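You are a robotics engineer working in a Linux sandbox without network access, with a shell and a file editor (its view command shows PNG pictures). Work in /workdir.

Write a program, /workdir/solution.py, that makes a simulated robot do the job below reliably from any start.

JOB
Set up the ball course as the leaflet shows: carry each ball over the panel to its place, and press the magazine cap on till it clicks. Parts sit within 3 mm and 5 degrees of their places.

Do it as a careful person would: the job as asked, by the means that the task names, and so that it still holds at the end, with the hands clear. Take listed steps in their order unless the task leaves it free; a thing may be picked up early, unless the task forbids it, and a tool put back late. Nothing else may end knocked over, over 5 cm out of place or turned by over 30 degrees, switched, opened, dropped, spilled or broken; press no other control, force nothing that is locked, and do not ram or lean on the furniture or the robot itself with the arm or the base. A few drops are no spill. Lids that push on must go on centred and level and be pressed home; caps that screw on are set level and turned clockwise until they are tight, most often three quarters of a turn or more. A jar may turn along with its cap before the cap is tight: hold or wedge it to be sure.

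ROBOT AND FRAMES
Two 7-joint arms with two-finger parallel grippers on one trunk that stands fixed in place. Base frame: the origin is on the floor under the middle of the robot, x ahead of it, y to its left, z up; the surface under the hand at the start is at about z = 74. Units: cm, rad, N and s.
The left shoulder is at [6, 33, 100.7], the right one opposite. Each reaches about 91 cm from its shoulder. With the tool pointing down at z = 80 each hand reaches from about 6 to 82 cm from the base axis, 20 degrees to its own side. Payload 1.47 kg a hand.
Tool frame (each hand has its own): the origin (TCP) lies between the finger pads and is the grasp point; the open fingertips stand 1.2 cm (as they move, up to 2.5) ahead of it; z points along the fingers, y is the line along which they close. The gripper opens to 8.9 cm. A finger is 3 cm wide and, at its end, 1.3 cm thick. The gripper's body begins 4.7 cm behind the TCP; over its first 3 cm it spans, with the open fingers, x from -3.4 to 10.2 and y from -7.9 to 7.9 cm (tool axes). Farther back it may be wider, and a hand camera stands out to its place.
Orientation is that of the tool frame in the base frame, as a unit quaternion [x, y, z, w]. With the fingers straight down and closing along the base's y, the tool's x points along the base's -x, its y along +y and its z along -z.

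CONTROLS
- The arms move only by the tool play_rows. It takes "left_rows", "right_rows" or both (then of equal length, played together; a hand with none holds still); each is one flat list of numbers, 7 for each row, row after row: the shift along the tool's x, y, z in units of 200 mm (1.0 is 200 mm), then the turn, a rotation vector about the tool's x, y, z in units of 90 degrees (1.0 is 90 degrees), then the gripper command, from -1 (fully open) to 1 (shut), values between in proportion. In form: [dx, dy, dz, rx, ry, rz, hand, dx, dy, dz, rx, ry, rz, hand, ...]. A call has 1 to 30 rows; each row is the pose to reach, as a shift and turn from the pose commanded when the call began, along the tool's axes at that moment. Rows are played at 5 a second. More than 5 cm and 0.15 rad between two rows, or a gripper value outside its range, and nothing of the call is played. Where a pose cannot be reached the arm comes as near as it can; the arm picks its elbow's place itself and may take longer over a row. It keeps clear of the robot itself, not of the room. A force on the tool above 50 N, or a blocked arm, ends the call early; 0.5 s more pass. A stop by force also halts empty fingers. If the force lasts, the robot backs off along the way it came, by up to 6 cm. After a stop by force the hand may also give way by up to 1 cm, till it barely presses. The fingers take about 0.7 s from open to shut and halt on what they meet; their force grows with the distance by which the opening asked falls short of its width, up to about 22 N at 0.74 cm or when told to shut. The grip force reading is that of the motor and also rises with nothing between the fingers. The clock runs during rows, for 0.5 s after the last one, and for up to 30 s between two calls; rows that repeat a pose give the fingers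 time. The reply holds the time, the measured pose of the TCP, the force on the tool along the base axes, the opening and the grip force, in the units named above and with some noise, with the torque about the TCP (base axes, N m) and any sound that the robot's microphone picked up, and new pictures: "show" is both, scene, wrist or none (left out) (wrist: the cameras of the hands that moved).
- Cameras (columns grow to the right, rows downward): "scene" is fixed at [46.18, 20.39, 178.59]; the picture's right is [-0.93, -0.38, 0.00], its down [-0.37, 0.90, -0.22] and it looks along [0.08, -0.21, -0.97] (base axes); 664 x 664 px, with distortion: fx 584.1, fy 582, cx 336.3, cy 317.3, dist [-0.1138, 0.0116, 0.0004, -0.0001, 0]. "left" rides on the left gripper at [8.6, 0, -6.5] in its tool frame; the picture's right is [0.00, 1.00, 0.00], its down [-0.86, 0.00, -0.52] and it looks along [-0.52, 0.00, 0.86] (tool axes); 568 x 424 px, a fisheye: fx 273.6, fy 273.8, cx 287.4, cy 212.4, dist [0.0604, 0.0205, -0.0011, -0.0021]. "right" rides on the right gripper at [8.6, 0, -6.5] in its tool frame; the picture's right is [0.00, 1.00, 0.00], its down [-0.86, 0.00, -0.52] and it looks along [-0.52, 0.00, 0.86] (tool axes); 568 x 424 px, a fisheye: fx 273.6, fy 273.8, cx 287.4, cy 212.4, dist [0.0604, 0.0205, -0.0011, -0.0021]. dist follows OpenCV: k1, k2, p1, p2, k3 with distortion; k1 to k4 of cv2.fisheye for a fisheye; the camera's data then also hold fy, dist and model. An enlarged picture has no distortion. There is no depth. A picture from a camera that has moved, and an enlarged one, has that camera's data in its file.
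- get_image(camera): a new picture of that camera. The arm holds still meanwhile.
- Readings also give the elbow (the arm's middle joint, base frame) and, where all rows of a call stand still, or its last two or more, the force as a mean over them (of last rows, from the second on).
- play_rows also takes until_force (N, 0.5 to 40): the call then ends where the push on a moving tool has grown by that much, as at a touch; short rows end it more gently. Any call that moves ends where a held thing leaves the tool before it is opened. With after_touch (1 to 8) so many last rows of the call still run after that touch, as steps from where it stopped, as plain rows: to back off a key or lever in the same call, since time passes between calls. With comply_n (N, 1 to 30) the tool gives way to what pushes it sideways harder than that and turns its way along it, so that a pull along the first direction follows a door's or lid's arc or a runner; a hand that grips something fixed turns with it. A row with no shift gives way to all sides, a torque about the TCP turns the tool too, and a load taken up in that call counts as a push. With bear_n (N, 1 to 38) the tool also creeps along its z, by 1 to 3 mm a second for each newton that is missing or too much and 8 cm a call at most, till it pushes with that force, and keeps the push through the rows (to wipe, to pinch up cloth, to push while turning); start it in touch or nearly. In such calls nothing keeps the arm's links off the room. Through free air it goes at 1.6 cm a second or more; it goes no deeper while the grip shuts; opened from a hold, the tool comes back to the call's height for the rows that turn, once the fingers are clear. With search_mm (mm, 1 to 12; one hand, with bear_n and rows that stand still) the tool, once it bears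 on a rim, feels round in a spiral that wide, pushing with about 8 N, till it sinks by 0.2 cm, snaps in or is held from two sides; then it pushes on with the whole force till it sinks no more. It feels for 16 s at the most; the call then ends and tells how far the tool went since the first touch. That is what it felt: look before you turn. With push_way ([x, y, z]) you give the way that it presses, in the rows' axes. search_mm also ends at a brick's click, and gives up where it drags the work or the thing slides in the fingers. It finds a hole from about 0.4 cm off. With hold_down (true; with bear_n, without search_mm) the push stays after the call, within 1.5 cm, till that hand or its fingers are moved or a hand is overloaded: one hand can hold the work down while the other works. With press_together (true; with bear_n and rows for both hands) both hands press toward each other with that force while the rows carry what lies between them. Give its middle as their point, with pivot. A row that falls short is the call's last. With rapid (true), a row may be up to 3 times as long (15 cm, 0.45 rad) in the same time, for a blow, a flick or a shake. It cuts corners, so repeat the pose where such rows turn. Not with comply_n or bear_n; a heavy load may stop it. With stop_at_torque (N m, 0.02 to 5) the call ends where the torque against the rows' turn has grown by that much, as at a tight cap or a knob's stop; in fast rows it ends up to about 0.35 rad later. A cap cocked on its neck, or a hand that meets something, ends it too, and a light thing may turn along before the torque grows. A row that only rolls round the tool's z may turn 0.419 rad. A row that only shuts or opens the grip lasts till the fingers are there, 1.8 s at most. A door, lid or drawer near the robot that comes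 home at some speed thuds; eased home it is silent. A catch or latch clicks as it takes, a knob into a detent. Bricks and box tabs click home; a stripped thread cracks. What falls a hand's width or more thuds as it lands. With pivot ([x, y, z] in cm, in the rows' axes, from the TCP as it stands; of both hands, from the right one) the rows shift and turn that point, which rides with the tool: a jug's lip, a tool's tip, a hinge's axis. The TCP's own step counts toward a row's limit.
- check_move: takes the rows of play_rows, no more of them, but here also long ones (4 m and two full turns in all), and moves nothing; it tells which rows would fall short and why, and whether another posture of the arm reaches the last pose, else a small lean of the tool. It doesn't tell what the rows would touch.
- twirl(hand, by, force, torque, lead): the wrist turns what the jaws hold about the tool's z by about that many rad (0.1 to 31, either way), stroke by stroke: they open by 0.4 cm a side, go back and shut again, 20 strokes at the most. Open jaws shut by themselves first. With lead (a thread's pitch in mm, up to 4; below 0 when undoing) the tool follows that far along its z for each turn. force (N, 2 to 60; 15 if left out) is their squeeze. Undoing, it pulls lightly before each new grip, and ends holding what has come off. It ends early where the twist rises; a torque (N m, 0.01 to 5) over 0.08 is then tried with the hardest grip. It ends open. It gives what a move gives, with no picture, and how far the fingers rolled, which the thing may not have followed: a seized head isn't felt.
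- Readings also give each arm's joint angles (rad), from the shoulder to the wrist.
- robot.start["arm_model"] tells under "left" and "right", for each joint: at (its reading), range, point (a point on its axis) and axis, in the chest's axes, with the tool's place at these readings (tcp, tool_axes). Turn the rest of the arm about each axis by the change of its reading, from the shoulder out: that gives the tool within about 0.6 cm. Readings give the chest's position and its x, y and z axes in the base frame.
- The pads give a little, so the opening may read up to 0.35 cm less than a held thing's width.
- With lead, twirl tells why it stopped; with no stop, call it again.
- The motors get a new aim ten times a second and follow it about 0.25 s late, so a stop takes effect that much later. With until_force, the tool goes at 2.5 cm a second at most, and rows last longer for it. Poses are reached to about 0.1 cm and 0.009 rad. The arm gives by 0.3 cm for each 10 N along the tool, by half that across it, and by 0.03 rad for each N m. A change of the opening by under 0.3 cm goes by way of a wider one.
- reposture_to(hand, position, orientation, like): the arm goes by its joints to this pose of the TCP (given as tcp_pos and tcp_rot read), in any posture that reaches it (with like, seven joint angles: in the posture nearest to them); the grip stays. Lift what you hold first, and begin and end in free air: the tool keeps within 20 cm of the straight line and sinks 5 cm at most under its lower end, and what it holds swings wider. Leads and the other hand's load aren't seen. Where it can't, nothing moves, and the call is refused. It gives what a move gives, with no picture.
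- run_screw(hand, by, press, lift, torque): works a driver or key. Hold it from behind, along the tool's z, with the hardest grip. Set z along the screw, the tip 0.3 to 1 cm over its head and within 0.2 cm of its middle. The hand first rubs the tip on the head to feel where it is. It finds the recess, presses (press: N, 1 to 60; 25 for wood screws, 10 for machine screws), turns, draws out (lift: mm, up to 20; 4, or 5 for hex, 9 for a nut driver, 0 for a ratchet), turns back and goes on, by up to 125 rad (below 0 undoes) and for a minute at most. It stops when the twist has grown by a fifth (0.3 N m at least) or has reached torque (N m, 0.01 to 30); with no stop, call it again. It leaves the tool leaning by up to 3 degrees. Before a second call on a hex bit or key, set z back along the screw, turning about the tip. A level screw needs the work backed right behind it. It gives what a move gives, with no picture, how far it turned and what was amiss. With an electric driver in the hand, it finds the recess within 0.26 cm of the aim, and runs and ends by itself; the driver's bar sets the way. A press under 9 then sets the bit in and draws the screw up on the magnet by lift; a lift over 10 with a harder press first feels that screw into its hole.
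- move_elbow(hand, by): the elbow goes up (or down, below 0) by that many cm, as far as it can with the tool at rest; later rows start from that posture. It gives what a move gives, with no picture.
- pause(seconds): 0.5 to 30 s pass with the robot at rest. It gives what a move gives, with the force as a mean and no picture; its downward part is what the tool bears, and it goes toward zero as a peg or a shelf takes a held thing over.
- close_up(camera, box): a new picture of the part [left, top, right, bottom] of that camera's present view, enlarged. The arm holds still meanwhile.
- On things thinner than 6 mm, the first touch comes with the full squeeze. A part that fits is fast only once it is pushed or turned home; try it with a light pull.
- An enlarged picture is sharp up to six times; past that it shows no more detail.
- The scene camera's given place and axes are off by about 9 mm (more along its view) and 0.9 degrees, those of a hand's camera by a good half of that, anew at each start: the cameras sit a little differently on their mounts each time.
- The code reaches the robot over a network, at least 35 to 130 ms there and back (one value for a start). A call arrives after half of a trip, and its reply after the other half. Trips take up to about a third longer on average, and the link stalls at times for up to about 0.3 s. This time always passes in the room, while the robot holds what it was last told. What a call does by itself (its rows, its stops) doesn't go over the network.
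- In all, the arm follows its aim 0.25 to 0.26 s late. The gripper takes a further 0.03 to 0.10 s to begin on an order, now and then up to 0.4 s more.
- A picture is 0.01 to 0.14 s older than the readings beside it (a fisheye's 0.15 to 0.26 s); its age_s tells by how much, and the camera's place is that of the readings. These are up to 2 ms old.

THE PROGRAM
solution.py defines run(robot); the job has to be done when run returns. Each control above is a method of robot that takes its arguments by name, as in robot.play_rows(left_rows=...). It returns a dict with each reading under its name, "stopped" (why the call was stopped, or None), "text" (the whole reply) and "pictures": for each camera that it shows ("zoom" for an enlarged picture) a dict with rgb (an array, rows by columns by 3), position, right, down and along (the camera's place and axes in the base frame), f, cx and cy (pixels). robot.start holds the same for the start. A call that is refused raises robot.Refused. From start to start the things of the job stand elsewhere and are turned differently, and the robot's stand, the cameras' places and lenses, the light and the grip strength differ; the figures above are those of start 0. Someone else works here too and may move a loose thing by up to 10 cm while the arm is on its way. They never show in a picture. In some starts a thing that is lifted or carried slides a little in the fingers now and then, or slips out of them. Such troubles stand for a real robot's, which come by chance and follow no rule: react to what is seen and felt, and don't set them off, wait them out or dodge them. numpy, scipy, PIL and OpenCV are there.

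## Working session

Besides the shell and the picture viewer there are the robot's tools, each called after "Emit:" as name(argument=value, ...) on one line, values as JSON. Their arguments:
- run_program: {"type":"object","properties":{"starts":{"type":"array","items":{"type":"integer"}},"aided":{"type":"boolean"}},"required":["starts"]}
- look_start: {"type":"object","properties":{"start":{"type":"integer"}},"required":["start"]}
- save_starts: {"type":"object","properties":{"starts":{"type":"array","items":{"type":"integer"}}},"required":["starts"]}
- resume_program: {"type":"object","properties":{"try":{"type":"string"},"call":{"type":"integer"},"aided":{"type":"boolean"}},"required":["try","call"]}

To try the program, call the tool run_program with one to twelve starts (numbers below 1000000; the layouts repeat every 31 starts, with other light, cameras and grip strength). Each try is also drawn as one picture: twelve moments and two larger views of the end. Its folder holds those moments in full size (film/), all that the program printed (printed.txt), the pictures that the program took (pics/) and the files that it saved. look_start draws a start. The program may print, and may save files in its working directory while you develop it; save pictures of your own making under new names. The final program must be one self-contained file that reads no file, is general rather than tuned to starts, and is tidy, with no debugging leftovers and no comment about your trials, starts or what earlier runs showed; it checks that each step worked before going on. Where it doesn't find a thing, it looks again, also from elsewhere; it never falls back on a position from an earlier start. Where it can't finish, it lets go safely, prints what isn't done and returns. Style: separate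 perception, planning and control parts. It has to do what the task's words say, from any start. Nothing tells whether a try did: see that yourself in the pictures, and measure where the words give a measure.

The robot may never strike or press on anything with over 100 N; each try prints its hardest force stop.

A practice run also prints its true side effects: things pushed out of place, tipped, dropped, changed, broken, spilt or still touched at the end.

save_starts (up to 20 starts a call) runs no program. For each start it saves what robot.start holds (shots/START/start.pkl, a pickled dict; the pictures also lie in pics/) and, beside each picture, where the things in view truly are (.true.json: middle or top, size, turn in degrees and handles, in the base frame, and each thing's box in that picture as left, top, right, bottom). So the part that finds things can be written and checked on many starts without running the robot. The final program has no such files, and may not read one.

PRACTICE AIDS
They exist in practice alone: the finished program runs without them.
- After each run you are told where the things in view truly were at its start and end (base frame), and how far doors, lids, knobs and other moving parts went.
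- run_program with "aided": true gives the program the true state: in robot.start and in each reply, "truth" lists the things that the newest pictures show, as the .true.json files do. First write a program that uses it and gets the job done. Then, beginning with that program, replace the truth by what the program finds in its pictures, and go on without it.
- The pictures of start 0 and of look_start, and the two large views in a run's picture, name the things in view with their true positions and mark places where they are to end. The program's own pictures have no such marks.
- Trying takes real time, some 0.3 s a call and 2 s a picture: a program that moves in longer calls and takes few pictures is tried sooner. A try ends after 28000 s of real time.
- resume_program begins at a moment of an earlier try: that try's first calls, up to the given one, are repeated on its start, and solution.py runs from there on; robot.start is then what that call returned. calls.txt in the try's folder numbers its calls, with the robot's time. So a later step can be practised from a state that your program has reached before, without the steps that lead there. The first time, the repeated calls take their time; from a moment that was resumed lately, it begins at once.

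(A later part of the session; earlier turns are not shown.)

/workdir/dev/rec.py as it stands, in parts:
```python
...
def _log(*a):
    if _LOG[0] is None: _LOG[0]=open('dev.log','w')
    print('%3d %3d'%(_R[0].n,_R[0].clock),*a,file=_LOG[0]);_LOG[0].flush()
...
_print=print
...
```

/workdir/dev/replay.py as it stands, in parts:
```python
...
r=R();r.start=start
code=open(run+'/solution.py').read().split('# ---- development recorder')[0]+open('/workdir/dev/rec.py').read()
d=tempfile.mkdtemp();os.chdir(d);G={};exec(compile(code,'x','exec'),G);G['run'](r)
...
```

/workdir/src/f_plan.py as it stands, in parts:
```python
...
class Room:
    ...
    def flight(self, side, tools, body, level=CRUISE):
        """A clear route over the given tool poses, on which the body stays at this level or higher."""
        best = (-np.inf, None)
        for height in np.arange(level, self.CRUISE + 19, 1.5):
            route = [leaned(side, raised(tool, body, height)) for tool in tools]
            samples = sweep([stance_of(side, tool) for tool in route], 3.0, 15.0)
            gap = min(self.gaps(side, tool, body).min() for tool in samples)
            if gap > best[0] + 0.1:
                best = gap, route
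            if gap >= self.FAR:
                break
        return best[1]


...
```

```bash
cd /workdir; sed -n 300,560p src/h_job.py; cat dev/rec.py; cat dev/flip.py; cat build.sh
```

```text
            raise Setback(f"the {thing} slid in the fingers")
        return plan.place

    def take_with_two_hands(self, seat):
        """One hand lifts the thing as it lies and holds it out, the other takes it by its top.

        Returns the stop for leaving it.
        """
        rig, thing = self.rig, seat.thing
        meeting = plan_meeting(self.table, thing, self.refused)
        stop = self.take(meeting)
        giver, taker = self.side, other(self.side)
        self.carry(meeting, stop, watched=False)
        self.go([held_out(thing, giver, stop.tool, self.grip)], "steady")
        self.grip = self.lookout.measure_grip(giver, thing, self.grip)
        held = self.held_pose
        tool, stop = plan_takeover(self.table, seat, taker, held, rig.tool(giver))
        if tool is None or not self.pinch(taker, tool):
            raise Setback(f"the {thing} could not be handed over")
        rig.set_fingers(giver, OPEN)
        rig.shift({giver: -8 * rig.tool(giver).axis}, "slow")
        self.side, self.grip, self.width = taker, clamped(thing, rig.tool(taker).inverse() @ held), thing.width
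        self.origin = seat, stop
        return stop

    def pinch(self, side, tool):
        """Shuts the free hand on the thing that is held out to it. Draws back, and tells so, if it misses."""
        rig, width = self.rig, self.thing.width
        rig.asked_opening[side] = width + 2.4
        self.lookout.travel({side: tool @ Pose(-9 * Z)})
        rig.move({side: [tool]}, "slow", until_force=4)
        if rig.tool(side).near(tool, 0.6, 4):
            rig.set_fingers(side, 0)
            if abs(rig.opening(side) - width) < 0.4:
                return True
        rig.set_fingers(side, width + 2.4)
        rig.shift({side: -9 * tool.axis}, "slow")
        return False

    def hover(self, seat, stop):
        return leaned(self.side, stop.tool.shifted((seat.depth + 3) * Z))

    def waypoints(self, seat, stop):
        over = self.hover(seat, stop)
        return [*(leaned(self.side, Pose((*point[:2], over.p[2]), over.R)) for point in seat.by_way_of), over]

    def carry(self, seat, stop, watched=True):
        """Carries the thing, no higher than need be, to above its seat. A ball needs no watching by the other hand."""
        side = self.side
        self.lookout.park(other(side))
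        route = [self.rig.tool(side), *self.waypoints(seat, stop)]
        body = [HAND_BODY, fingers(self.width), self.thing.solids.placed(self.grip)]
        level = max(lowest(tool, body) for tool in (route[0], route[-1]))
        self.go(Room(self.table).flight(side, route, body, level) + route[-1:], "steady", stop)
        if watched and not isinstance(self.thing, Ball):
            self.lookout.watch(other(side), seat, stop.tool)

    def aim(self, seat, stop):
        """Looks how the thing sits in the fingers. Returns the stop that seats it."""
        for _ in range(4):
            self.grip = self.lookout.measure_grip(self.side, self.thing, self.grip)
            planned, stop = stop, plan_place(self.table, seat, self.side, self.grip, stop)
            if stop is None:
                raise Setback(f"the {self.thing} has turned too far in the fingers")
            if stop.tool.near(planned.tool, 1.0, 4):
                break
            if stop.tool.near(planned.tool, 8, 30):
                self.go([self.hover(seat, stop)], "slow", stop)
            else:
                self.carry(seat, stop)
        return stop

    def lower(self, seat, stop, goal):
        """Leads the thing into its seat and pushes it home, unless it catches on the way in."""
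        first, *lead = lead_in(seat, goal)
        self.go([first], "slow", stop, rest=1)
        self.line_up(first, self.grip.p, 0.06)
        if seat.depth > 1:
            if self.go(lead, "creep", stop, rest=0, until_force=7):
                return
            self.go([goal.shifted(0.4 * Z)], "feel", stop, rest=0, until_force=10)
        beyond = 0.5 + 0.06 * seat.push if seat.push else 0.0
        self.shift(-(self.height_over(seat) + beyond) * Z, "creep", rest=1, until_force=seat.push or 4)

    def is_seated(self, seat):
        if isinstance(self.thing, Ball):
            return self.height_over(seat) < (1.2 if seat.push else 2.0)
        self.grip = self.lookout.measure_grip(self.side, self.thing, self.grip)
        return is_at(self.thing, self.held_pose, seat.pose, 0.6 if self.thing is CAP else 0.35, 4.5)

    def put(self, seat, stop):
        """Seats the thing, lets go of it and raises the hand. Returns where the thing was left."""
        for aside in (0 * X, 0 * X, 0 * X, *(0.15 * spokes(4))):
            stop = self.aim(seat, stop)
            self.lower(seat, stop, stop.tool.shifted(aside))
            if self.is_seated(seat):
                break
            self.shift((seat.depth + 2 - self.height_over(seat)) * Z, "slow")
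        else:
            raise Setback(f"the {self.thing} did not go in")
        left_at = self.held_pose
        self.rig.set_fingers(self.side, stop.opening)
        self.thing = None
        self.go([leaned(self.side, self.rig.tool(self.side).shifted(rise * Z)) for rise in (3.5, 7)], "slow")
        return left_at

    def press_cap(self):
        """Presses on the middle of the cap with the shut fingertips."""
        self.side, stop = plan_press(self.table)
        if stop is None:
            raise Setback("no hand can press the cap")
        self.lookout.park(other(self.side))
        self.rig.asked_opening[self.side] = 0.0
        self.lookout.travel({self.side: stop.tool})
        self.go([stop.tool.shifted(1.5 * Z)], "slow", stop)
        self.shift(-4.0 * Z, "creep", rest=1, until_force=28)
        self.go([stop.tool.shifted(2 * Z)], "slow", stop, rest=0)
        self.rig.asked_opening[self.side] = OPEN
        self.go([leaned(self.side, stop.tool.shifted(7 * Z))], "slow", stop)

    def clear_out(self):
        """After a setback: puts back what is still held, opens the fingers and raises the hand."""
        rig = self.rig
        if self.holding:
            seat, stop = self.origin
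            if np.hypot(*(self.held_pose.p - seat.pose.p)[:2]) > 1.5:
                with suppress(Setback):
                    self.carry(seat, stop)
                    self.table.poses[seat.thing] = self.put(seat, stop)
            if self.holding:
                rig.shift({self.side: -(self.height_over(seat) + 1) * Z}, "feel", until_force=4)
                self.table.poses[seat.thing] = seat.pose
        if self.side:
            rig.set_fingers(self.side, min(OPEN, max(rig.opening(self.side), rig.asked_opening[self.side] - 1.5) + 1.5))
            rig.shift({self.side: 3 * Z}, "slow", rest=0)
        self.thing = None


# ======================================================================================
# The job
# ======================================================================================

def attempt(action, *arguments):
    """Tells whether the action went through. No trouble may keep the hands from letting go safely afterwards."""
    try:
        action(*arguments)
    except Exception as trouble:
        print(f"Setback: {trouble}.")
        return False
    return True


class Job:
    """Works through the leaflet's steps."""
    MOST_TRIES = 6
    MOST_CLEARINGS = 5

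    def __init__(self, robot):
        self.rig = Rig(robot)
        self.lookout = Lookout(self.rig)
        self.handler = None
        self.clearings = 0
        self.cap_pressed = False

    @property
    def table(self):
        return self.lookout.table

    def is_done(self, step):
        return self.table is not None and step.is_done(self.table) and (step.thing is not CAP or self.cap_pressed)

    def to_do(self):
        return [step for step in STEPS if not self.is_done(step)]

    def make_room(self):
        """Moves things that are, or will be, hard to get at or in the way to the bare table."""
        handler = self.handler
        while self.clearings < self.MOST_CLEARINGS and (seat := plan_clearing(self.table, handler.refused)):
            self.clearings += 1
            stop = handler.take(seat)
            handler.carry(seat, stop)
            self.lookout.confirm(handler.side, seat.thing, handler.put(seat, stop))
            if seat.thing not in self.table.poses:
                raise Setback(f"the {seat.thing} has not stayed where it was put")

    def bring(self, step):
        """Takes the step's thing to its place and looks whether it is there."""
        handler, thing = self.handler, step.thing
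        if thing not in self.table.poses:
            raise Setback(f"the {thing} was not found")
        self.make_room()
        seat = step.seat(self.table)
        take = handler.take_with_two_hands if takes_two_hands(thing, self.table.poses[thing]) else handler.take
        stop = take(seat)
        handler.carry(seat, stop)
        left_at = handler.put(seat, stop)
        if step.fall:
            self.lookout.peek(step, handler.side)
        else:
            self.lookout.confirm(handler.side, thing, left_at)

    def close_magazine(self, step):
        """Puts the cap on, and presses it once more if it has not clicked or does not sit right."""
        if not step.is_done(self.table, 2.0, 20):
            clicks = self.rig.clicks
            self.bring(step)
            self.cap_pressed = self.rig.clicks > clicks
        if not self.is_done(step) and step.is_done(self.table, 2.0, 20):
            self.handler.press_cap()
            self.cap_pressed = True
            del self.table.poses[CAP]
            self.lookout.confirm(self.handler.side, CAP, step.target(self.table))

    def take_step(self, step):
        if step.thing is CAP:
            self.close_magazine(step)
        else:
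            self.bring(step)
        if not self.is_done(step):
            raise Setback(f"the {step.thing} does not show at its place")

    def work(self):
        """Takes the open steps in their order, and looks everything over after a setback and at the end."""
        tries = Counter()
        while (steps := self.to_do()) and tries[steps[0].thing] < self.MOST_TRIES:
            tries[steps[0].thing] += 1
            if not attempt(self.take_step, steps[0]):
                attempt(self.handler.clear_out)
            elif self.to_do():
                continue
            attempt(self.lookout.take_stock)

    def run(self):
        """Returns the things that are not at their places in the end."""
        if attempt(self.lookout.survey):
            self.handler = Handler(self.rig, self.lookout)
            self.work()
        return [step.thing for step in self.to_do()]


def run(robot):
    left = Job(robot).run()
    print("Not in place: " + ", ".join(map(str, left)) if left else "The ball course is set up.")


# ---- development recorder ----
import pickle, time
np.set_printoptions(suppress=True,precision=2,linewidth=200)
class _Rec:
    def __init__(s, robot):
        s.r = robot; s.start = robot.start; s.Refused = robot.Refused; s.f = open('rec.pkl', 'wb'); s.n = 0; s.clock=0
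        pickle.dump(dict(robot.start), s.f)
    def __getattr__(s, name):
        def call(**k):
            try: out = getattr(s.r, name)(**k)
            except s.Refused as e:
                pickle.dump((name, k, {'refused': str(e)}), s.f); s.f.flush(); raise
            s.n += 1; s.clock=out.get('clock',s.clock)
            if out.get('heard') or out.get('stopped'): _log('   call',name,out.get('heard'),(out.get('stopped') or '')[:90])
            _truth(name,out)
            pickle.dump((name, k, dict(out)), s.f); s.f.flush()
            if s.f.tell()>30e6: s.f=open('rec.pkl.%04d'%s.n,'wb')
            return out
        return call
_J=[None];_T={}
_NAMES={PLATE:'hurdle plate',TUBE:'magazine tube',CAP:'magazine cap',SHORT_STAND:'short ball stand',TALL_STAND:'tall ball stand'}
def _mid(th): lo,hi=th.solids.bounds();return (lo+hi)/2
def _true(th,near,out=None):
    L=[t for t in (out or _T.get('last',{})).get('truth',[]) if t['name']==_NAMES.get(th,'practice ball')]
    return min(L,key=lambda t:np.linalg.norm(t['centre']-near)) if L else None
def _truth(name,out):
    if 'truth' not in out: return
    _T['last']=out
    h=_J[0] and _J[0].handler
    if not h or h.thing is None or _J[0].rig.asked_opening[h.side]>0 or h.side+'_tcp_pos' not in out:
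        if not h or h.thing is None: _T.pop('g',None)
        return
    tool=Pose(out[h.side+'_tcp_pos'],Rotation.from_quat(out[h.side+'_tcp_rot']).as_matrix())
    t=_true(h.thing,(tool@h.grip)(_mid(h.thing)),out)
    if t is None: return
    g=tool.inverse()(t['centre']);old=_T.setdefault('g',h.grip(_mid(h.thing)))
    if np.linalg.norm(g-old)>0.16:
        _log('   TRUE slide',h.thing,((g-old)*10).round(1),'tilt',t['tilt'],'at',t['centre'],'open',out[h.side+'_opening']);_T['g']=g
def _terr(th,pose):
    t=_true(th,pose(_mid(th))) if th in PARTS else None
    return ' TERR %s t%s'%(((pose(_mid(th))-t['centre'])*10).round(1),t['tilt']) if t else ''
_R=[None];_LOG=[None]
def _log(*a):
    if _LOG[0] is None: _LOG[0]=open('dev.log','w')
    print('%3d %3d'%(_R[0].n,_R[0].clock),*a,file=_LOG[0]);_LOG[0].flush()
def _pe(a,b): return '%s %s'%(((a.p-b.p)*10).round(1),(rotvec(a.R@b.R.T)*1000).round())
def _wrap(owner,name,fmt):
    f=owner[name] if isinstance(owner,dict) else getattr(owner,name)
    def g(*a,**k):
        out=f(*a,**k);t=fmt(out,*a,**k)
        if t: _log(t)
        return out
    owner.__setitem__(name,g) if isinstance(owner,dict) else setattr(owner,name,g)
_wrap(Table,'examine',lambda o,self,th,gs,vs,*a,**k:'   ex %s %dv%s %.2f %.2f %s at %s'%(th,len(vs),'' if vs[0].plain else 'z',o.edges,o.colours,_pe(o.pose,gs[0]),o.pose.p)+_terr(th,o.pose))
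_wrap(globals(),'plan_transfer',lambda o,tab,seat,*a,**k:not k and 'PLAN %s '%seat.thing+('%s %.1f gap %.2f %s %s'%(o.side,o.cost,o.pick.gap,stance_of(o.side,o.pick.tool).round(),stance_of(o.side,o.place.tool).round()) if o else 'NONE'))
_wrap(Lookout,'measure_grip',lambda o,self,side,th,g:'  grip %s %s open %.2f'%(o.p,_pe(o,g),self.rig.opening(side)))
_wrap(Table,'colour_of',lambda o,self,v,pts:'  peek %s %s'%(o,dict((c,round(float(x),2)) for c,x in zip(COLOURS,colours_at([v],self.panel,pts).mean(0)) if x>.05)))
_wrap(Lookout,'watch',lambda o,self,side,*a:'  watch %s %s'%(self.watcher,stance_of(side,self.rig.tool(side)).round()))
_wrap(Rig,'can_follow',lambda o,self,side,poses:not o and '  CANNOT %s %s'%(side,stance_of(side,poses[0]).round()))
_wrap(globals(),'plan_clearing',lambda o,*a:o and 'CLEAR %s %s'%(o.thing,o.pose.p))
_wrap(Handler,'height_over',lambda o,self,seat:'  over %s F %s'%(((self.rig.tool(self.side)(self.grip.p)-seat.pose.p)*10).round(1),np.array(self.rig.readings[self.side+'_ft_force'])))
_wrap(Lookout,'check_around',lambda o,*a:o and 'MOVED %s'%o)
_ji=Job.__init__
def _jinit(self,r): _ji(self,r);_J[0]=self
Job.__init__=_jinit
import sys
_S=[None]
def _state(o,self,camera,picture):
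    j=_J[0]
    if j is None or j.table is None: return
    if _S[0] is None: _S[0]=open('state.pkl','wb')
    f=sys._getframe();callers=[]
    while f: callers.append(f.f_code.co_name);f=f.f_back
    h=j.handler;P=lambda p:None if p is None else (p.p,p.R)
    pickle.dump(dict(n=_R[0].n,camera=camera,callers=callers[2:12],tool=P(o.tool),opening=o.opening,
        cams={n:(P(c.fault),np.mean(c.offsets,0) if c.offsets else None,c.table_colour) for n,c in self.cameras.items()},
        poses={t.name:P(p) for t,p in j.table.poses.items()},
        tools={s:(P(self.tool(s)),self.opening(s)) for s in SIDES},
        held=h and h.thing and (h.side,h.thing.name,P(h.grip))),_S[0]);_S[0].flush()
_wrap(Rig,'view',_state)
_print=print
def print(*a,**k):
    if 'file' not in k: _log('>>',*a)
    _print(*a,**k)
_attempt=attempt
def attempt(action,*a):
    def f(*a):
        try: action(*a)
        except Setback: raise
        except Exception:
            import traceback;_print(traceback.format_exc());_log('>> CRASH');raise
    return _attempt(f,*a)
_run = run
def run(robot):
    t = time.time(); c = time.process_time();_R[0]=_Rec(robot)
    try: _run(_R[0])
    finally: print('real %.0f cpu %.0f' % (time.time() - t, time.process_time() - c))
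_wrap(Rig,'stretch',lambda o,self,side:'>> UNWIND %s %s'%(side,np.array(self.readings[side+'_joint angles'])))
_wrap(Handler,'beyond_reach',lambda o,self,plan,seat:o and '>> BEYOND %s'%('pick' if o is plan.pick else 'place'))

# ---- practice harness: lets the cap go, turned over, above the bare table ----
STEPS=tuple(s for s in STEPS if s.thing in _ONLY)
_D={'n':0}
_carry=Handler.carry
_two=Handler.take_with_two_hands
def _t(self,seat):
    _D['n']=99;_log('>> TWO HANDS');return _two(self,seat)
Handler.take_with_two_hands=_t
def _c(self,seat,stop,*a,**k):
    th=self.thing
    if th is CAP and _D['n']<3 and seat.push==20:
        _D['n']+=1;self.lookout.park(other(self.side))
        spot=self.origin[0].pose.p
        s=stance_of(self.side,self.rig.tool(self.side))
        tool=stance(spot*[1,1,0]+(TABLE+16)*Z,s[3],s[4]+20+15*_D['n'])
        self.go([leaned(self.side,self.rig.tool(self.side).shifted(13*Z)),tool],'steady')
        _log('>> DROP',th)
        self.rig.set_fingers(self.side,OPEN);_D['watch']=th
        raise Setback('laid down')
    _carry(self,seat,stop,*a,**k)
Handler.carry=_c
_stock=Lookout.take_stock
def _s(self):
    _stock(self);th=_D.pop('watch',None)
    if th:
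        p=self.table.poses.get(th);t=_true(th,p(th.middle) if p else self.table.panel.p)
        _log('>> LANDED',th,t and (t['centre'],t['tilt']),'found',p and (p(th.middle).round(1),round(angle_between(p.axis,Z))))
Lookout.take_stock=_s
Job.MOST_TRIES=6
#!/bin/sh
cd /workdir
if [ "$1" = final ]; then cat src/[a-z]_*.py > solution.py; else cat src/[a-z]_*.py dev/rec.py > solution.py; fi
python3 -c "import ast;ast.parse(open('solution.py').read())"
```

```bash
cd /workdir; sed -i 's/for height in np.arange(level, self.CRUISE + 19, 1.5):/for height in np.arange(level, max(level + 1, self.CRUISE + 19), 1.5):/' src/f_plan.py
python3 - <<'E'
p='/workdir/dev/rec.py';s=open(p).read()
s=s.replace("import traceback;_print(traceback.format_exc());_log('>> CRASH');raise","import traceback;_log('>> CRASH',traceback.format_exc());raise")
open(p,'w').write(s)
E
./build.sh; echo "_ONLY=(TUBE,CAP)" >> solution.py; cat dev/flip.py >> solution.py; cat src/a_head.py src/b_things.py
```

```text
"""Sets up the ball course shown on the leaflet with a two-armed robot.

The file has six parts: geometry, models of the things, perception, planning, control and the job itself.
Lengths are in cm, forces in N and angles in degrees unless a name says otherwise.
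"""
import itertools
from collections import Counter
from contextlib import suppress
from functools import cached_property
from typing import NamedTuple

import cv2
import numpy as np
from scipy.linalg import block_diag
from scipy.spatial.transform import Rotation

# ======================================================================================
# Geometry
# ======================================================================================

X, Y, Z = np.eye(3)
TABLE = 74.0


def unit(v):
    v = np.asarray(v, float)
    return v / np.maximum(np.linalg.norm(v, axis=-1, keepdims=True), 1e-12)


def turn(axis, degrees):
    return Rotation.from_rotvec(np.radians(degrees) * np.asarray(axis, float)).as_matrix()


def rotvec(matrix):
    return Rotation.from_matrix(matrix).as_rotvec()


def from_rotvec(vector):
    return Rotation.from_rotvec(vector).as_matrix()


def angle_between(a, b):
    return float(np.degrees(np.arccos(np.clip(unit(a) @ unit(b), -1, 1))))


def aligning(a, b):
    """The smallest rotation that takes direction a to direction b."""
    axis = np.cross(a, b)
    return turn(unit(axis if np.linalg.norm(axis) > 1e-9 else np.cross(a, [0.6, 0.8, 0.1])), angle_between(a, b))


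def azimuth(v):
    return float(np.degrees(np.arctan2(v[1], v[0])))


def wrap(value, period=360.0):
    return (value + period / 2) % period - period / 2


def ramp(x, low, high):
    return np.clip((x - low) / (high - low), 0, 1)


def grid(x, y, z):
    return np.array(list(itertools.product(x, y, z)), float)


def on_axis(heights):
    return np.outer(heights, Z)


class Pose:
    """A position p and a rotation R. Calling it takes points from its own frame outward."""

    def __init__(self, p=(0, 0, 0), R=np.eye(3)):
        self.p, self.R = np.array(p, float), np.array(R, float)

    def __call__(self, points):
        return np.asarray(points, float) @ self.R.T + self.p

    def __matmul__(self, other):
        return Pose(self(other.p), self.R @ other.R)

    def inverse(self):
        return Pose(-self.p @ self.R, self.R.T)

    def shifted(self, shift):
        return Pose(self.p + shift, self.R)

    def near(self, other, cm, degrees):
        swing = np.degrees(np.linalg.norm(rotvec(self.R.T @ other.R)))
        return np.linalg.norm(self.p - other.p) < cm and swing < degrees

    @property
    def axis(self):
        return self.R[:, 2]


class Solids(NamedTuple):
    """A union of boxes, cylinders and spheres; `curved` marks the axes along which each is round."""
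    centre: np.ndarray
    axes: np.ndarray
    half: np.ndarray
    curved: np.ndarray

    def placed(self, pose):
        return Solids(pose(self.centre), pose.R @ self.axes, self.half, self.curved)

    def _local(self, points):
        return np.matmul(points[None] - self.centre[:, None], self.axes)

    def distance(self, points):
        """Signed distance from each point to the nearest surface."""
        p, curved = self._local(points), self.curved[:, None]
        radial = np.sqrt((p * p * curved).sum(-1)) - self.half[:, :1]
        radial[~self.curved[:, 0]] = -np.inf
        q = np.concatenate([np.where(curved, -np.inf, abs(p) - self.half[:, None]), radial[..., None]], -1)
        return (np.linalg.norm(np.maximum(q, 0), axis=-1) + np.minimum(q.max(-1), 0)).min(0)

    def hides(self, points, eye, grow=-0.04):
        """Tells for each point whether a solid lies between it and the eye."""
        o = self._local(points)
        d = self._local(eye[None]) - o + 1e-9
        half, curved = self.half[:, None] + grow, self.curved[:, None]
        near, far = (-half - o) / d, (half - o) / d
        enter, leave = np.minimum(near, far).max(-1), np.maximum(near, far).min(-1)
        a, b = (d * d * curved).sum(-1) + 1e-12, (o * d * curved).sum(-1)
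        root = np.sqrt(np.maximum(b * b - a * ((o * o * curved).sum(-1) - half[..., 0] ** 2), 0))
        enter, leave = np.maximum(enter, (-b - root) / a), np.minimum(leave, (-b + root) / a)
        return ((enter < leave) & (leave > 0) & (enter < 1)).any(0)

    def bounds(self):
        """The lowest and the highest corner of a box round them all."""
        spans = self.axes * self.half[:, None]
        extent = (abs(spans) * ~self.curved[:, None]).sum(-1) + np.linalg.norm(spans * self.curved[:, None], axis=-1)
        return (self.centre - extent).min(0), (self.centre + extent).max(0)

    def skin(self, spacing):
        """Points spread over the surfaces."""
        points = []
        for centre, axes, half, curved in zip(*self):
            steps = [np.linspace(-1, 1, int(np.ceil(2 * h / spacing)) + 1) for h in half]
            grid = np.stack(np.meshgrid(*steps), -1).reshape(-1, 3)
            grid = grid[abs(grid).max(1) > 0.999]
            if curved.any():
                grid[:, curved] = unit(grid[:, curved]) * abs(grid[:, curved]).max(1, keepdims=True)
            points.append(grid * half @ axes.T + centre)
        return np.vstack(points)


def join(parts):
    """Joins named tuples of arrays field by field."""
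    parts = list(parts)
    return type(parts[0])(*map(np.concatenate, zip(*parts)))


def lowest(pose, body):
    """The height of the lowest point of a list of solids at this pose."""
    return join(body).placed(pose).bounds()[0][2]


def box(x, y, z, curved=(False, False, False)):
    """A box given by its extent (from, to) along each axis."""
    extent = np.array([x, y, z], float)
    return Solids(extent.mean(1)[None], np.eye(3)[None], np.ptp(extent, axis=1)[None] / 2, np.array([curved]))


def cylinder(radius, z, at=(0, 0)):
    return box((at[0] - radius, at[0] + radius), (at[1] - radius, at[1] + radius), z, (True, True, False))


def sphere(radius):
    return box(*[(-radius, radius)] * 3, (True, True, True))


class Outline(NamedTuple):
    """Points on the edges of a thing, with the way the colour changes on leaving it (zero: any way)."""
    point: np.ndarray
    tangent: np.ndarray
    outward: np.ndarray
    change: np.ndarray

    def where(self, keep):
        return Outline(*(field[keep] for field in self))


LEAVING = {None: (0, 0, 0), "white": (-1, -1, -1), "black": (1, 1, 1), "blue": (1, 0, -1), "red": (-2, 1, 1),
           "green": (2, -3, 2), "orange": (-1, 0, 1), "yellow": (-1, -1, 2), "tinted": (0, 1, 2)}


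def outline(point, tangent, outward, colour):
    fields = (point, tangent, outward, unit(LEAVING[colour]))
    return Outline(*(np.broadcast_to(np.asarray(f, float), np.shape(point)) for f in fields))


def spokes(count):
    """Level unit vectors, evenly spread."""
    a = np.linspace(0, 2 * np.pi, count, endpoint=False)
    return np.column_stack([np.cos(a), np.sin(a), 0 * a])


def ring(radius, centre, colour=None, out=1, up=0, count=40):
    """A level circle; one leaves the coloured side by going outward (`out`) and upward (`up`)."""
    radial = spokes(count)
    return outline(centre + radius * radial, np.cross(Z, radial), out * radial + up * Z, colour)


def line(a, b, count, outward=Z, colour=None):
    a, b = np.array(a, float), np.array(b, float)
    return outline(a + np.outer((np.arange(count) + 0.5) / count, b - a), unit(b - a), outward, colour)


def flanks(radius, z, eye, colour=None, count=14):
    """The two sides of a cylinder about the z axis as the eye sees them."""
    toward = unit(eye * [1, 1, 0])
    cos = min(radius / max(np.hypot(*eye[:2]), 1e-6), 1.0)
    sides = [cos * toward + s * np.sqrt(1 - cos * cos) * np.cross(Z, toward) for s in (-1, 1)]
    edges = join(line(radius * n + z[0] * Z, radius * n + z[1] * Z, count, n, colour) for n in sides)
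    return edges.where(np.full(2 * count, cos < 0.8))


def end_silhouette(radius, z, up, eye, colour=None, count=40):
    """The part of a cylinder's end circle (up: 1 the top, -1 the foot) that borders on the background."""
    edges, radial = ring(radius, z * Z, colour, 1, up, count), spokes(count)
    sight = eye - edges.point
    return edges.where(((sight * radial).sum(1) > 0) != (up * sight[:, 2] > 0))


def box_silhouette(solid, eye, colour=None, spacing=0.5):
    """The edges of a box that border on the background."""
    centre, axes, half = solid.centre[0], solid.axes[0], solid.half[0]
    eye, edges = (eye - centre) @ axes, []
    for i, s, t in itertools.product(range(3), (-1, 1), (-1, 1)):
        j, k = (i + 1) % 3, (i + 2) % 3
        if (s * eye[j] > half[j]) != (t * eye[k] > half[k]):
            middle, along = centre + s * half[j] * axes[:, j] + t * half[k] * axes[:, k], half[i] * axes[:, i]
            count = max(3, int(2 * half[i] / spacing))
            edges.append(line(middle - along, middle + along, count, s * axes[:, j] + t * axes[:, k], colour))
    return join(edges)


# ======================================================================================
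# Models of the things and of the gripper
# ======================================================================================

class Thing:
    """A thing as perception and planning know it, with its origin in the middle of its foot and its z axis up.

    `solids` is the room it takes and `cover` the part of that which hides its own edges. `outline(eye)` gives
    those edges. `marks` lists (colour, weight, points) that tell it from its surroundings, and `rests` the ways
    it can lie on a level, of which a search tries the best `trials`. A fit leaves it unturned about the axes
    `round_about`, and seeks its edges within each of `reaches` in turn.
    """
    cover = None
    round_about = []
    rests = [[Pose()]]
    reaches = (0.4, 0.25, 0.15, 0.1)
    trials = 3
    skin_spacing = 0.7

    @cached_property
    def skin(self):
        return self.solids.skin(self.skin_spacing)

    @cached_property
    def middle(self):
        return np.mean(self.solids.bounds(), axis=0)

    @cached_property
    def handle(self):
        """The point that closing fingers take between them."""
        return self.middle

    def __repr__(self):
        return self.name


class Furnishing(Thing):
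    """A large thing that is only to be kept clear of."""
    reaches = (1.0, 0.6, 0.3, 0.15)


def turned(rest, period=360, step=10):
    return [Pose(R=turn(Z, yaw)) @ rest for yaw in range(0, period, step)]


class Panel(Thing):
    """The fixed base of the course: x runs from its blue front strip to the back, y to the magazine's end."""
    name = "panel"
    TOP, SOCKET_DEPTH = 3.0, 2.2
    TUBE_MOUTH = np.array([0, 11.5, TOP + 2.8])
    NEAR_MOUTH = np.array([-4, -11, TOP + 2.6])
    FAR_MOUTH = np.array([4, -11, TOP + 2.6])
    GUIDE_MOUTH = np.array([0, 0, TOP + 4.0])
    BASE = box((-8, 8), (-17.4, 17.4), (0, TOP))
    SLATS = np.arange(-16, 17, 2.0)
    solids = join([BASE, box((-6, 6), (-19.3, 19.3), (0, 0.6)),
                   cylinder(3.08, (TOP, TUBE_MOUTH[2]), TUBE_MOUTH),
                   cylinder(1.37, (TOP, NEAR_MOUTH[2]), NEAR_MOUTH), cylinder(1.37, (TOP, FAR_MOUTH[2]), FAR_MOUTH),
                   box((-7.16, -5.26), (-0.98, 0.98), (TOP, GUIDE_MOUTH[2])),
                   box((5.26, 7.16), (-0.98, 0.98), (TOP, GUIDE_MOUTH[2]))])
    cover = solids

    def outline(self, eye):
        edges = [ring(3.08, self.TUBE_MOUTH, count=60), ring(2.53, self.TUBE_MOUTH, count=60)]
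        edges += [ring(r, mouth, count=30) for mouth in (self.NEAR_MOUTH, self.FAR_MOUTH) for r in (1.37, 0.98)]
        top = self.GUIDE_MOUTH[2]
        for s in (-1, 1):
            edges.append(line((7.16 * s, -0.8, top), (7.16 * s, 0.8, top), 10))
            for t in (-1, 1):
                edges.append(line((7.0 * s, 0.98 * t, top), (5.4 * s, 0.98 * t, top), 6))
                edges.append(line((5.26 * s, 0.6 * t, top), (5.26 * s, 0.9 * t, top), 3))
        for y in self.SLATS:
            away = 1 if y > eye[1] else -1
            border = y + 0.75 * away
            edges.append(line((-7.4, border, self.TOP), (7.8, border, self.TOP), 8, away * Y, "white"))
            edges.append(line((-7.63, y - 0.6, self.TOP), (-7.63, y + 0.6, self.TOP), 3, X, "blue"))
            edges.append(line((7.97, y - 0.6, self.TOP), (7.97, y + 0.6, self.TOP), 2))
        return join(edges)

    def brightness(self, x, y):
        """How light the top is at the given places, against the table."""
        grey = np.ones_like(x)
        on = (abs(x) < 8) & (abs(y) < 17.4)
        grey[on & ((abs(wrap(y, 2.0)) > 0.75) | (abs(y) > 16.75))] = 0.2
        grey[on & (x < -7.63)] = 0.5
        grey[np.hypot(abs(x) - 4, y - self.FAR_MOUTH[1]) < 2.1] = 0.2
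        grey[np.hypot(x, y - self.TUBE_MOUTH[1]) < 3.2] = 1.0
        return grey


class Ball(Thing):
    """Unlike the other things, a ball has its origin at its centre."""
    RADIUS, width = 1.9, 3.8
    solids, round_about = sphere(RADIUS), [0, 1, 2]
    rests = [[Pose(RADIUS * Z)]]

    def __init__(self, colour):
        self.name, self.colour = colour + " ball", colour
        self.marks = [(colour, 1, np.vstack([0 * Z, 1.1 * spokes(8)])), (colour, -1, 3.2 * spokes(12))]

    def outline(self, eye):
        share, facing = self.RADIUS / np.linalg.norm(eye), aligning(Z, eye).T
        colour = None if self.colour == "white" else self.colour
        edges = ring(self.RADIUS * np.sqrt(1 - share ** 2), self.RADIUS * share * Z, colour, count=48)
        return Outline(edges.point @ facing, edges.tangent @ facing, edges.outward @ facing, edges.change)


class Cap(Thing):
    name = "cap"
    RADIUS, HEIGHT, SKIRT, width = 2.75, 1.8, 0.8, 5.5
    UPSIDE_DOWN = Pose(HEIGHT * Z, turn(Y, 180))
    solids, round_about = cylinder(RADIUS, (0, HEIGHT)), [2]
    marks = [("blue", 1, np.vstack([0 * Z, 2 * spokes(10)]) + Z), ("blue", -1, 4.2 * spokes(12) + Z)]
    rests, trials = [[Pose()], turned(Pose((-HEIGHT / 2, 0, RADIUS), turn(Y, 90)))], 12

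    def outline(self, eye):
        return join([end_silhouette(self.RADIUS - 0.05, self.HEIGHT - 0.05, 1, eye, "blue", 60),
                     end_silhouette(self.RADIUS, 0.05, -1, eye, "blue", 60),
                     flanks(self.RADIUS, (0.3, 1.5), eye, "blue", 4)])


class CapRim(Thing):
    """The edge round the hollow in the cap's underside."""

    def outline(self, eye):
        return ring(2.42, 0 * Z, "black")


class Tube(Thing):
    name = "tube"
    RADIUS, HEIGHT, BAND, width = 2.34, 12.2, (10.2, 11.0), 4.68
    solids, round_about = cylinder(RADIUS, (0, HEIGHT)), [2]
    marks = [("azure", 1.0, RADIUS * spokes(16) + 10.6 * Z),
             ("azure", -0.5, on_axis([3, 5])),
             ("beige", 0.7, on_axis(np.arange(2, 9))),
             ("beige", -0.5, np.vstack([5.5 * spokes(8) + 3 * Z, 5.5 * spokes(8) + 7 * Z]))]
    rests, trials = [[Pose()], turned(Pose((-HEIGHT / 2, 0, RADIUS), turn(Y, 90)))], 12

    def outline(self, eye):
        return join([ring(self.RADIUS + 0.02, self.BAND[0] * Z, "blue", 0, -1),
                     ring(self.RADIUS + 0.02, self.BAND[1] * Z, "blue", 0, 1),
                     flanks(self.RADIUS, (0.5, 9.8), eye, "tinted"),
                     end_silhouette(self.RADIUS, 0, -1, eye),
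                     end_silhouette(self.RADIUS, self.HEIGHT + 0.04, 1, eye)])


class Stand(Thing):
    STEM, CUP, HOLLOW, CUP_HEIGHT, width = 0.79, 2.1, 1.3, 1.2, 4.2
    round_about, trials = [2], 12

    def __init__(self, name, height, cup_colour):
        self.name, self.height, self.neck, self.cup_colour = name, height, height - self.CUP_HEIGHT, cup_colour
        self.handle = (height - self.CUP_HEIGHT / 2) * Z
        self.solids = self.cover = join([cylinder(self.STEM, (0, self.neck)), cylinder(self.CUP, (self.neck, height))])
        # A hand that comes from above cannot use the room under the cup.
        self.skin = cylinder(self.CUP + 0.2, (0, height)).skin(self.skin_spacing)
        self.marks = [("azure", 1.5, on_axis(np.arange(0.5, self.neck - 0.9))),
                      ("azure", -1, np.vstack([2.2 * spokes(8) + 2 * Z, on_axis([-1.5, height + 1])])),
                      (cup_colour, 0.4, 1.5 * spokes(8) + self.handle)]
        lean = 90 - np.degrees(np.arctan2(self.CUP - self.STEM, self.neck))
        self.rests = [[Pose()], turned(Pose((-height / 2, 0, self.STEM * np.sin(np.radians(lean))), turn(Y, lean)))]

    def outline(self, eye):
        colour = "white" if self.cup_colour == "white" else None
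        return join([ring(self.CUP, self.height * Z, count=48),
                     ring(self.HOLLOW, self.height * Z, count=24),
                     end_silhouette(self.CUP, self.neck, -1, eye),
                     flanks(self.CUP, (self.neck + 0.2, self.height - 0.2), eye, colour, 3),
                     flanks(self.STEM, (0.3, self.neck - 0.2), eye, "blue", int(3 * self.neck)),
                     end_silhouette(self.STEM, 0.03, -1, eye, "blue", 20)])


class Plate(Thing):
    name = "hurdle plate"
    HEIGHT, width = 8.5, 0.6
    UPSIDE_DOWN = Pose(HEIGHT * Z, turn(Y, 180))
    solids = box((-6, 6), (-0.3, 0.3), (0, HEIGHT))
    marks = [("yellow", 1, grid(range(-5, 6, 2), [0], [2, 4, 5.5, 8.2])),
             ("yellow", -1, np.vstack([grid([-8, 8], [0], [4, 8]), grid([-4, 0, 4], [-5, 5], [8])])),
             ("black", 0.5, grid(range(-5, 6), [0], [7.3])),
             ("black", -0.5, grid(range(-5, 6), [0], [1.2]))]
    rests = [turned(Pose(), 180, 6), turned(Pose((0, HEIGHT / 2, 0.3), turn(X, 90)), 360, 6)]

    def outline(self, eye):
        tops = [line((-6, 0.3 * s, self.HEIGHT), (6, 0.3 * s, self.HEIGHT), 24, s * Y - Z, "white")
                for s in (-1, 1) if s * eye[1] > 1]
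        return join([box_silhouette(self.solids, eye, "yellow"), *tops])


class PartsRack(Furnishing):
    name = "parts rack"
    BASE = box((-13, 13), (-3, 3), (0, 0.8))
    SOCKETS, SLOT = (-10.0, -3.5), Pose((7, 0, 0.8))
    solids = join([BASE, box((3, 11), (-1.1, 1.1), (0, 2.2)), *(cylinder(1.45, (0, 2.6), (x, 0)) for x in SOCKETS)])
    cover = solids
    marks = [("grey", 1, grid(range(-12, 13, 3), [-2.2, 2.2], [0.5])),
             ("grey", -1, np.vstack([grid(range(-12, 13, 4), [-4.5, 4.5], [0.5]),
                                     grid([-14.5, 14.5], [-2, 0, 2], [0.5])]))]
    rests = [turned(Pose(), 360, 4)]

    def outline(self, eye):
        return join([box_silhouette(self.BASE, eye, "black", 1.0),
                     *(ring(r, (x, 0, 2.6), count=20) for x in self.SOCKETS for r in (0.95, 1.4))])


class BallRack(Furnishing):
    name = "ball rack"
    BASE = box((-6.8, 6.8), (-10.2, 10.2), (0, 0.5))
    solids = join([BASE, *(cylinder(1.75, (0, 1.1), at) for at in grid((-3.4, 3.4), (-6.8, 0, 6.8), [0]))])
    marks = [("blue", 1, grid([-6, -2, 2, 6], [-9.4, -5, 0, 5, 9.4], [0.5])),
             ("blue", -1, np.vstack([grid([-8, 8], [-9, -3, 3, 9], [0.5]), grid([-5, 0, 5], [-11.5, 11.5], [0.5])]))]
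    rests = [turned(Pose(), 180, 4)]

    def outline(self, eye):
        return box_silhouette(self.BASE, eye, "blue", 1.0)


class Binder(Furnishing):
    name = "binder"
    solids, skin_spacing = box((-14.25, 14.25), (-3.9, 3.9), (0, 31.8)), 1.5
    marks = [("blue", 1, grid([-13.5, -7, 0, 7, 13.5], [-3.3, 3.3], [0.5, 4, 10])),
             ("blue", -0.7, grid([-12, -4, 4, 12], [-5, 5], [0])),
             ("blue", -0.3, grid([-15.5, 15.5], [-2, 2], [0, 4]))]
    rests = [turned(Pose(), 180, 6)]

    def outline(self, eye):
        return box_silhouette(self.solids, eye, "blue", 1.5)


class Leaflet(Furnishing):
    """A card folded like a tent; its origin is the middle of the printed side's lower edge, x pointing to the back."""
    name = "leaflet"
    LEAN, LENGTH = 27.0, 29.7
    FACE = Pose(R=turn(Y, LEAN))
    SHEET = box((0, 0.1), (-21, 21), (0, LENGTH)).placed(FACE)
    solids = join([box((0, 1), (-21, 21), (0, LENGTH)).placed(FACE), box((8, 19.3), (-21, 21), (0, 20))])
    skin_spacing = 1.5
    marks = [("white", 1, FACE(grid([0], range(-20, 21, 4), [1, 4, 8]))),
             ("white", -1, np.vstack([grid([-1.5], range(-20, 21, 5), [0]),
                                      FACE(grid([0], [-22.5, 22.5], [1, 4, 8]))]))]
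    rests = [turned(Pose(), 360, 4)]

    def outline(self, eye):
        return box_silhouette(self.SHEET, eye, "white", 1.5)


PANEL, PLATE, TUBE, CAP = Panel(), Plate(), Tube(), Cap()
SHORT_STAND, TALL_STAND = Stand("short stand", 6.8, "grey"), Stand("tall stand", 10.8, "white")
BLACK, WHITE, RED, ORANGE, GREEN = (Ball(colour) for colour in ("black", "white", "red", "orange", "green"))
PARTS = (PLATE, TUBE, TALL_STAND, SHORT_STAND, CAP, BLACK, WHITE, RED, ORANGE, GREEN)
PARTS_RACK, BALL_RACK, LEAFLET, BINDER = PartsRack(), BallRack(), Leaflet(), Binder()

# The gripper and the wrist, in the tool frame.

OPEN = 8.9
CAMERA_MOUNT = Pose((8.62, 0, -6.46), [[0, -0.856, -0.517], [1, 0, 0], [0, -0.517, 0.856]])
HAND_BODY = join([box((-3.2, 3.2), (-5.1, 5.1), (-15.5, -4.7)), box((-0.8, 0.8), (-8.7, 8.7), (-9, -4.7)),
                  box((-5.6, -3.2), (-1.8, 1.8), (-12, -8.3)), box((7.4, 11.2), (-1.5, 1.5), (-10.2, -6)),
                  box((3.2, 7.4), (-0.8, 0.8), (-13, -9.5)), cylinder(4.6, (-29, -15.5)),
                  sphere(4.5).placed(Pose((-7.6, 0, -24.7)))])


def tip_reach(opening):
    """How far the fingertips stand ahead of the TCP; the linkage swings them forward as they close."""
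    return float(np.sqrt(5.5 ** 2 - (opening / 2 - 0.9) ** 2) - 3.0)


def fingers(opening):
    """The pads, the fingers and their links."""
    tip, gap, parts = tip_reach(opening), opening / 2, []
    for s in (-1, 1):
        parts += [box((-1.55, 1.55), (s * gap, s * (gap + 0.7)), (tip - 4.2, tip)),
                  box((-0.9, 0.9), (s * gap, s * (gap + 1.3)), (tip - 4.2, tip - 0.5)),
                  box((-1.2, 1.2), (s * gap, s * (gap + 2.6)), (tip - 5.0, tip - 3.7)),
                  box((-1.2, 1.2), (s * gap, s * (gap + 3.3)), (tip - 7.4, tip - 5.0))]
    return join(parts)
```

Emit:
run_program(starts=[108,141], aided=true)

```text
start 108: the program ran to its end; ended at 578 s after 292 calls; force stops 0; side effects: none; picture: runs/029_start108/film.png
truly, at the start (base frame, cm): magazine tube middle [79.5, 5.1, 80.1], turned 67.0 degrees; tall ball stand middle [50.3, 43.4, 79.4], turned -131.0 degrees; short ball stand middle [43.7, 20.9, 75.5], turned 53.0 degrees; hurdle plate middle [52.5, 4.8, 79.0], turned -81.0 degrees; practice ball middle [46.0, -26.4, 75.9], turned 153.0 degrees; practice ball middle [55.5, -12.1, 75.9], turned -22.0 degrees; practice ball middle [78.0, -11.2, 75.9], turned 150.0 degrees; practice ball middle [46.9, -16.6, 75.9], turned -73.0 degrees; practice ball middle [47.6, -5.8, 75.9], turned -168.0 degrees; magazine cap middle [60.8, 31.5, 74.9], turned 40.0 degrees; parts rack middle [51.4, 11.7, 75.3], turned -81.0 degrees; ball rack middle [61.5, -23.5, 74.5], turned -90.0 degrees
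truly, at the end (base frame, cm): magazine tube middle [64.1, 15.6, 84.9], turned 70.0 degrees; tall ball stand middle [50.3, 43.4, 79.4], turned -131.0 degrees; short ball stand middle [43.7, 20.9, 75.5], turned 53.0 degrees; hurdle plate middle [52.5, 4.8, 79.0], turned -81.0 degrees; practice ball middle [46.0, -26.4, 75.9], turned 153.0 degrees; practice ball middle [55.5, -12.1, 75.9], turned -22.0 degrees; practice ball middle [78.0, -11.2, 75.9], turned 150.0 degrees; practice ball middle [46.9, -16.6, 75.9], turned -73.0 degrees; practice ball middle [47.6, -5.8, 75.9], turned -168.0 degrees; magazine cap middle [62.4, 14.6, 90.8], turned 7.0 degrees
Setback: laid down.
Setback: the cap lies the other way round.
Setback: the cap does not show between the fingers.
Setback: the tube was not found.
Setback: the tube was not found.
Setback: the tube was not found.
Setback: the tube was not found.
Setback: the tube was not found.
Not in place: tube, cap
real 677 cpu 251

start 141: the program ran to its end; ended at 331 s after 196 calls; force stops 0; side effects: none; picture: runs/029_start141/film.png
truly, at the start (base frame, cm): magazine tube middle [60.5, 39.0, 80.1], turned -169.0 degrees; tall ball stand middle [38.2, 33.6, 79.4], turned -175.0 degrees; short ball stand middle [56.5, 24.1, 77.4], turned -146.0 degrees; hurdle plate middle [26.3, 18.5, 79.0], turned -100.0 degrees; practice ball middle [42.5, -4.6, 75.9], turned -117.0 degrees; practice ball middle [32.6, 1.5, 75.9], turned -95.0 degrees; practice ball middle [56.0, 3.7, 75.9], turned 96.0 degrees; practice ball middle [38.9, -24.5, 75.9], turned -141.0 degrees; practice ball middle [29.4, -27.6, 75.9], turned -98.0 degrees; magazine cap middle [49.3, 46.2, 74.9], turned -49.0 degrees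; parts rack middle [27.5, 25.4, 75.3], turned -100.0 degrees; ball rack middle [41.5, -13.5, 74.5], turned -90.0 degrees; leaflet middle [74.9, 10.2, 87.3], turned -88.0 degrees
truly, at the end (base frame, cm): magazine tube middle [45.5, 26.5, 83.7], turned 173.0 degrees; tall ball stand middle [38.2, 33.6, 79.4], turned -175.0 degrees; short ball stand middle [56.5, 24.1, 77.4], turned -146.0 degrees; hurdle plate middle [26.3, 18.5, 79.0], turned -100.0 degrees; practice ball middle [42.5, -4.6, 75.9], turned -117.0 degrees; practice ball middle [32.6, 1.5, 75.9], turned -95.0 degrees; practice ball middle [56.0, 3.7, 75.9], turned 96.0 degrees; practice ball middle [38.9, -24.5, 75.9], turned -141.0 degrees; practice ball middle [29.4, -27.6, 75.9], turned -98.0 degrees; magazine cap middle [45.5, 26.5, 89.9], turned -90.0 degrees; parts rack middle [27.5, 25.4, 75.3], turned -100.0 degrees; ring binder middle [67.5, -42.0, 89.9], turned -90.0 degrees
Setback: laid down.
Setback: the cap lies the other way round.
Setback: the arm fell short of a pose.
The ball course is set up.
real 361 cpu 86
```

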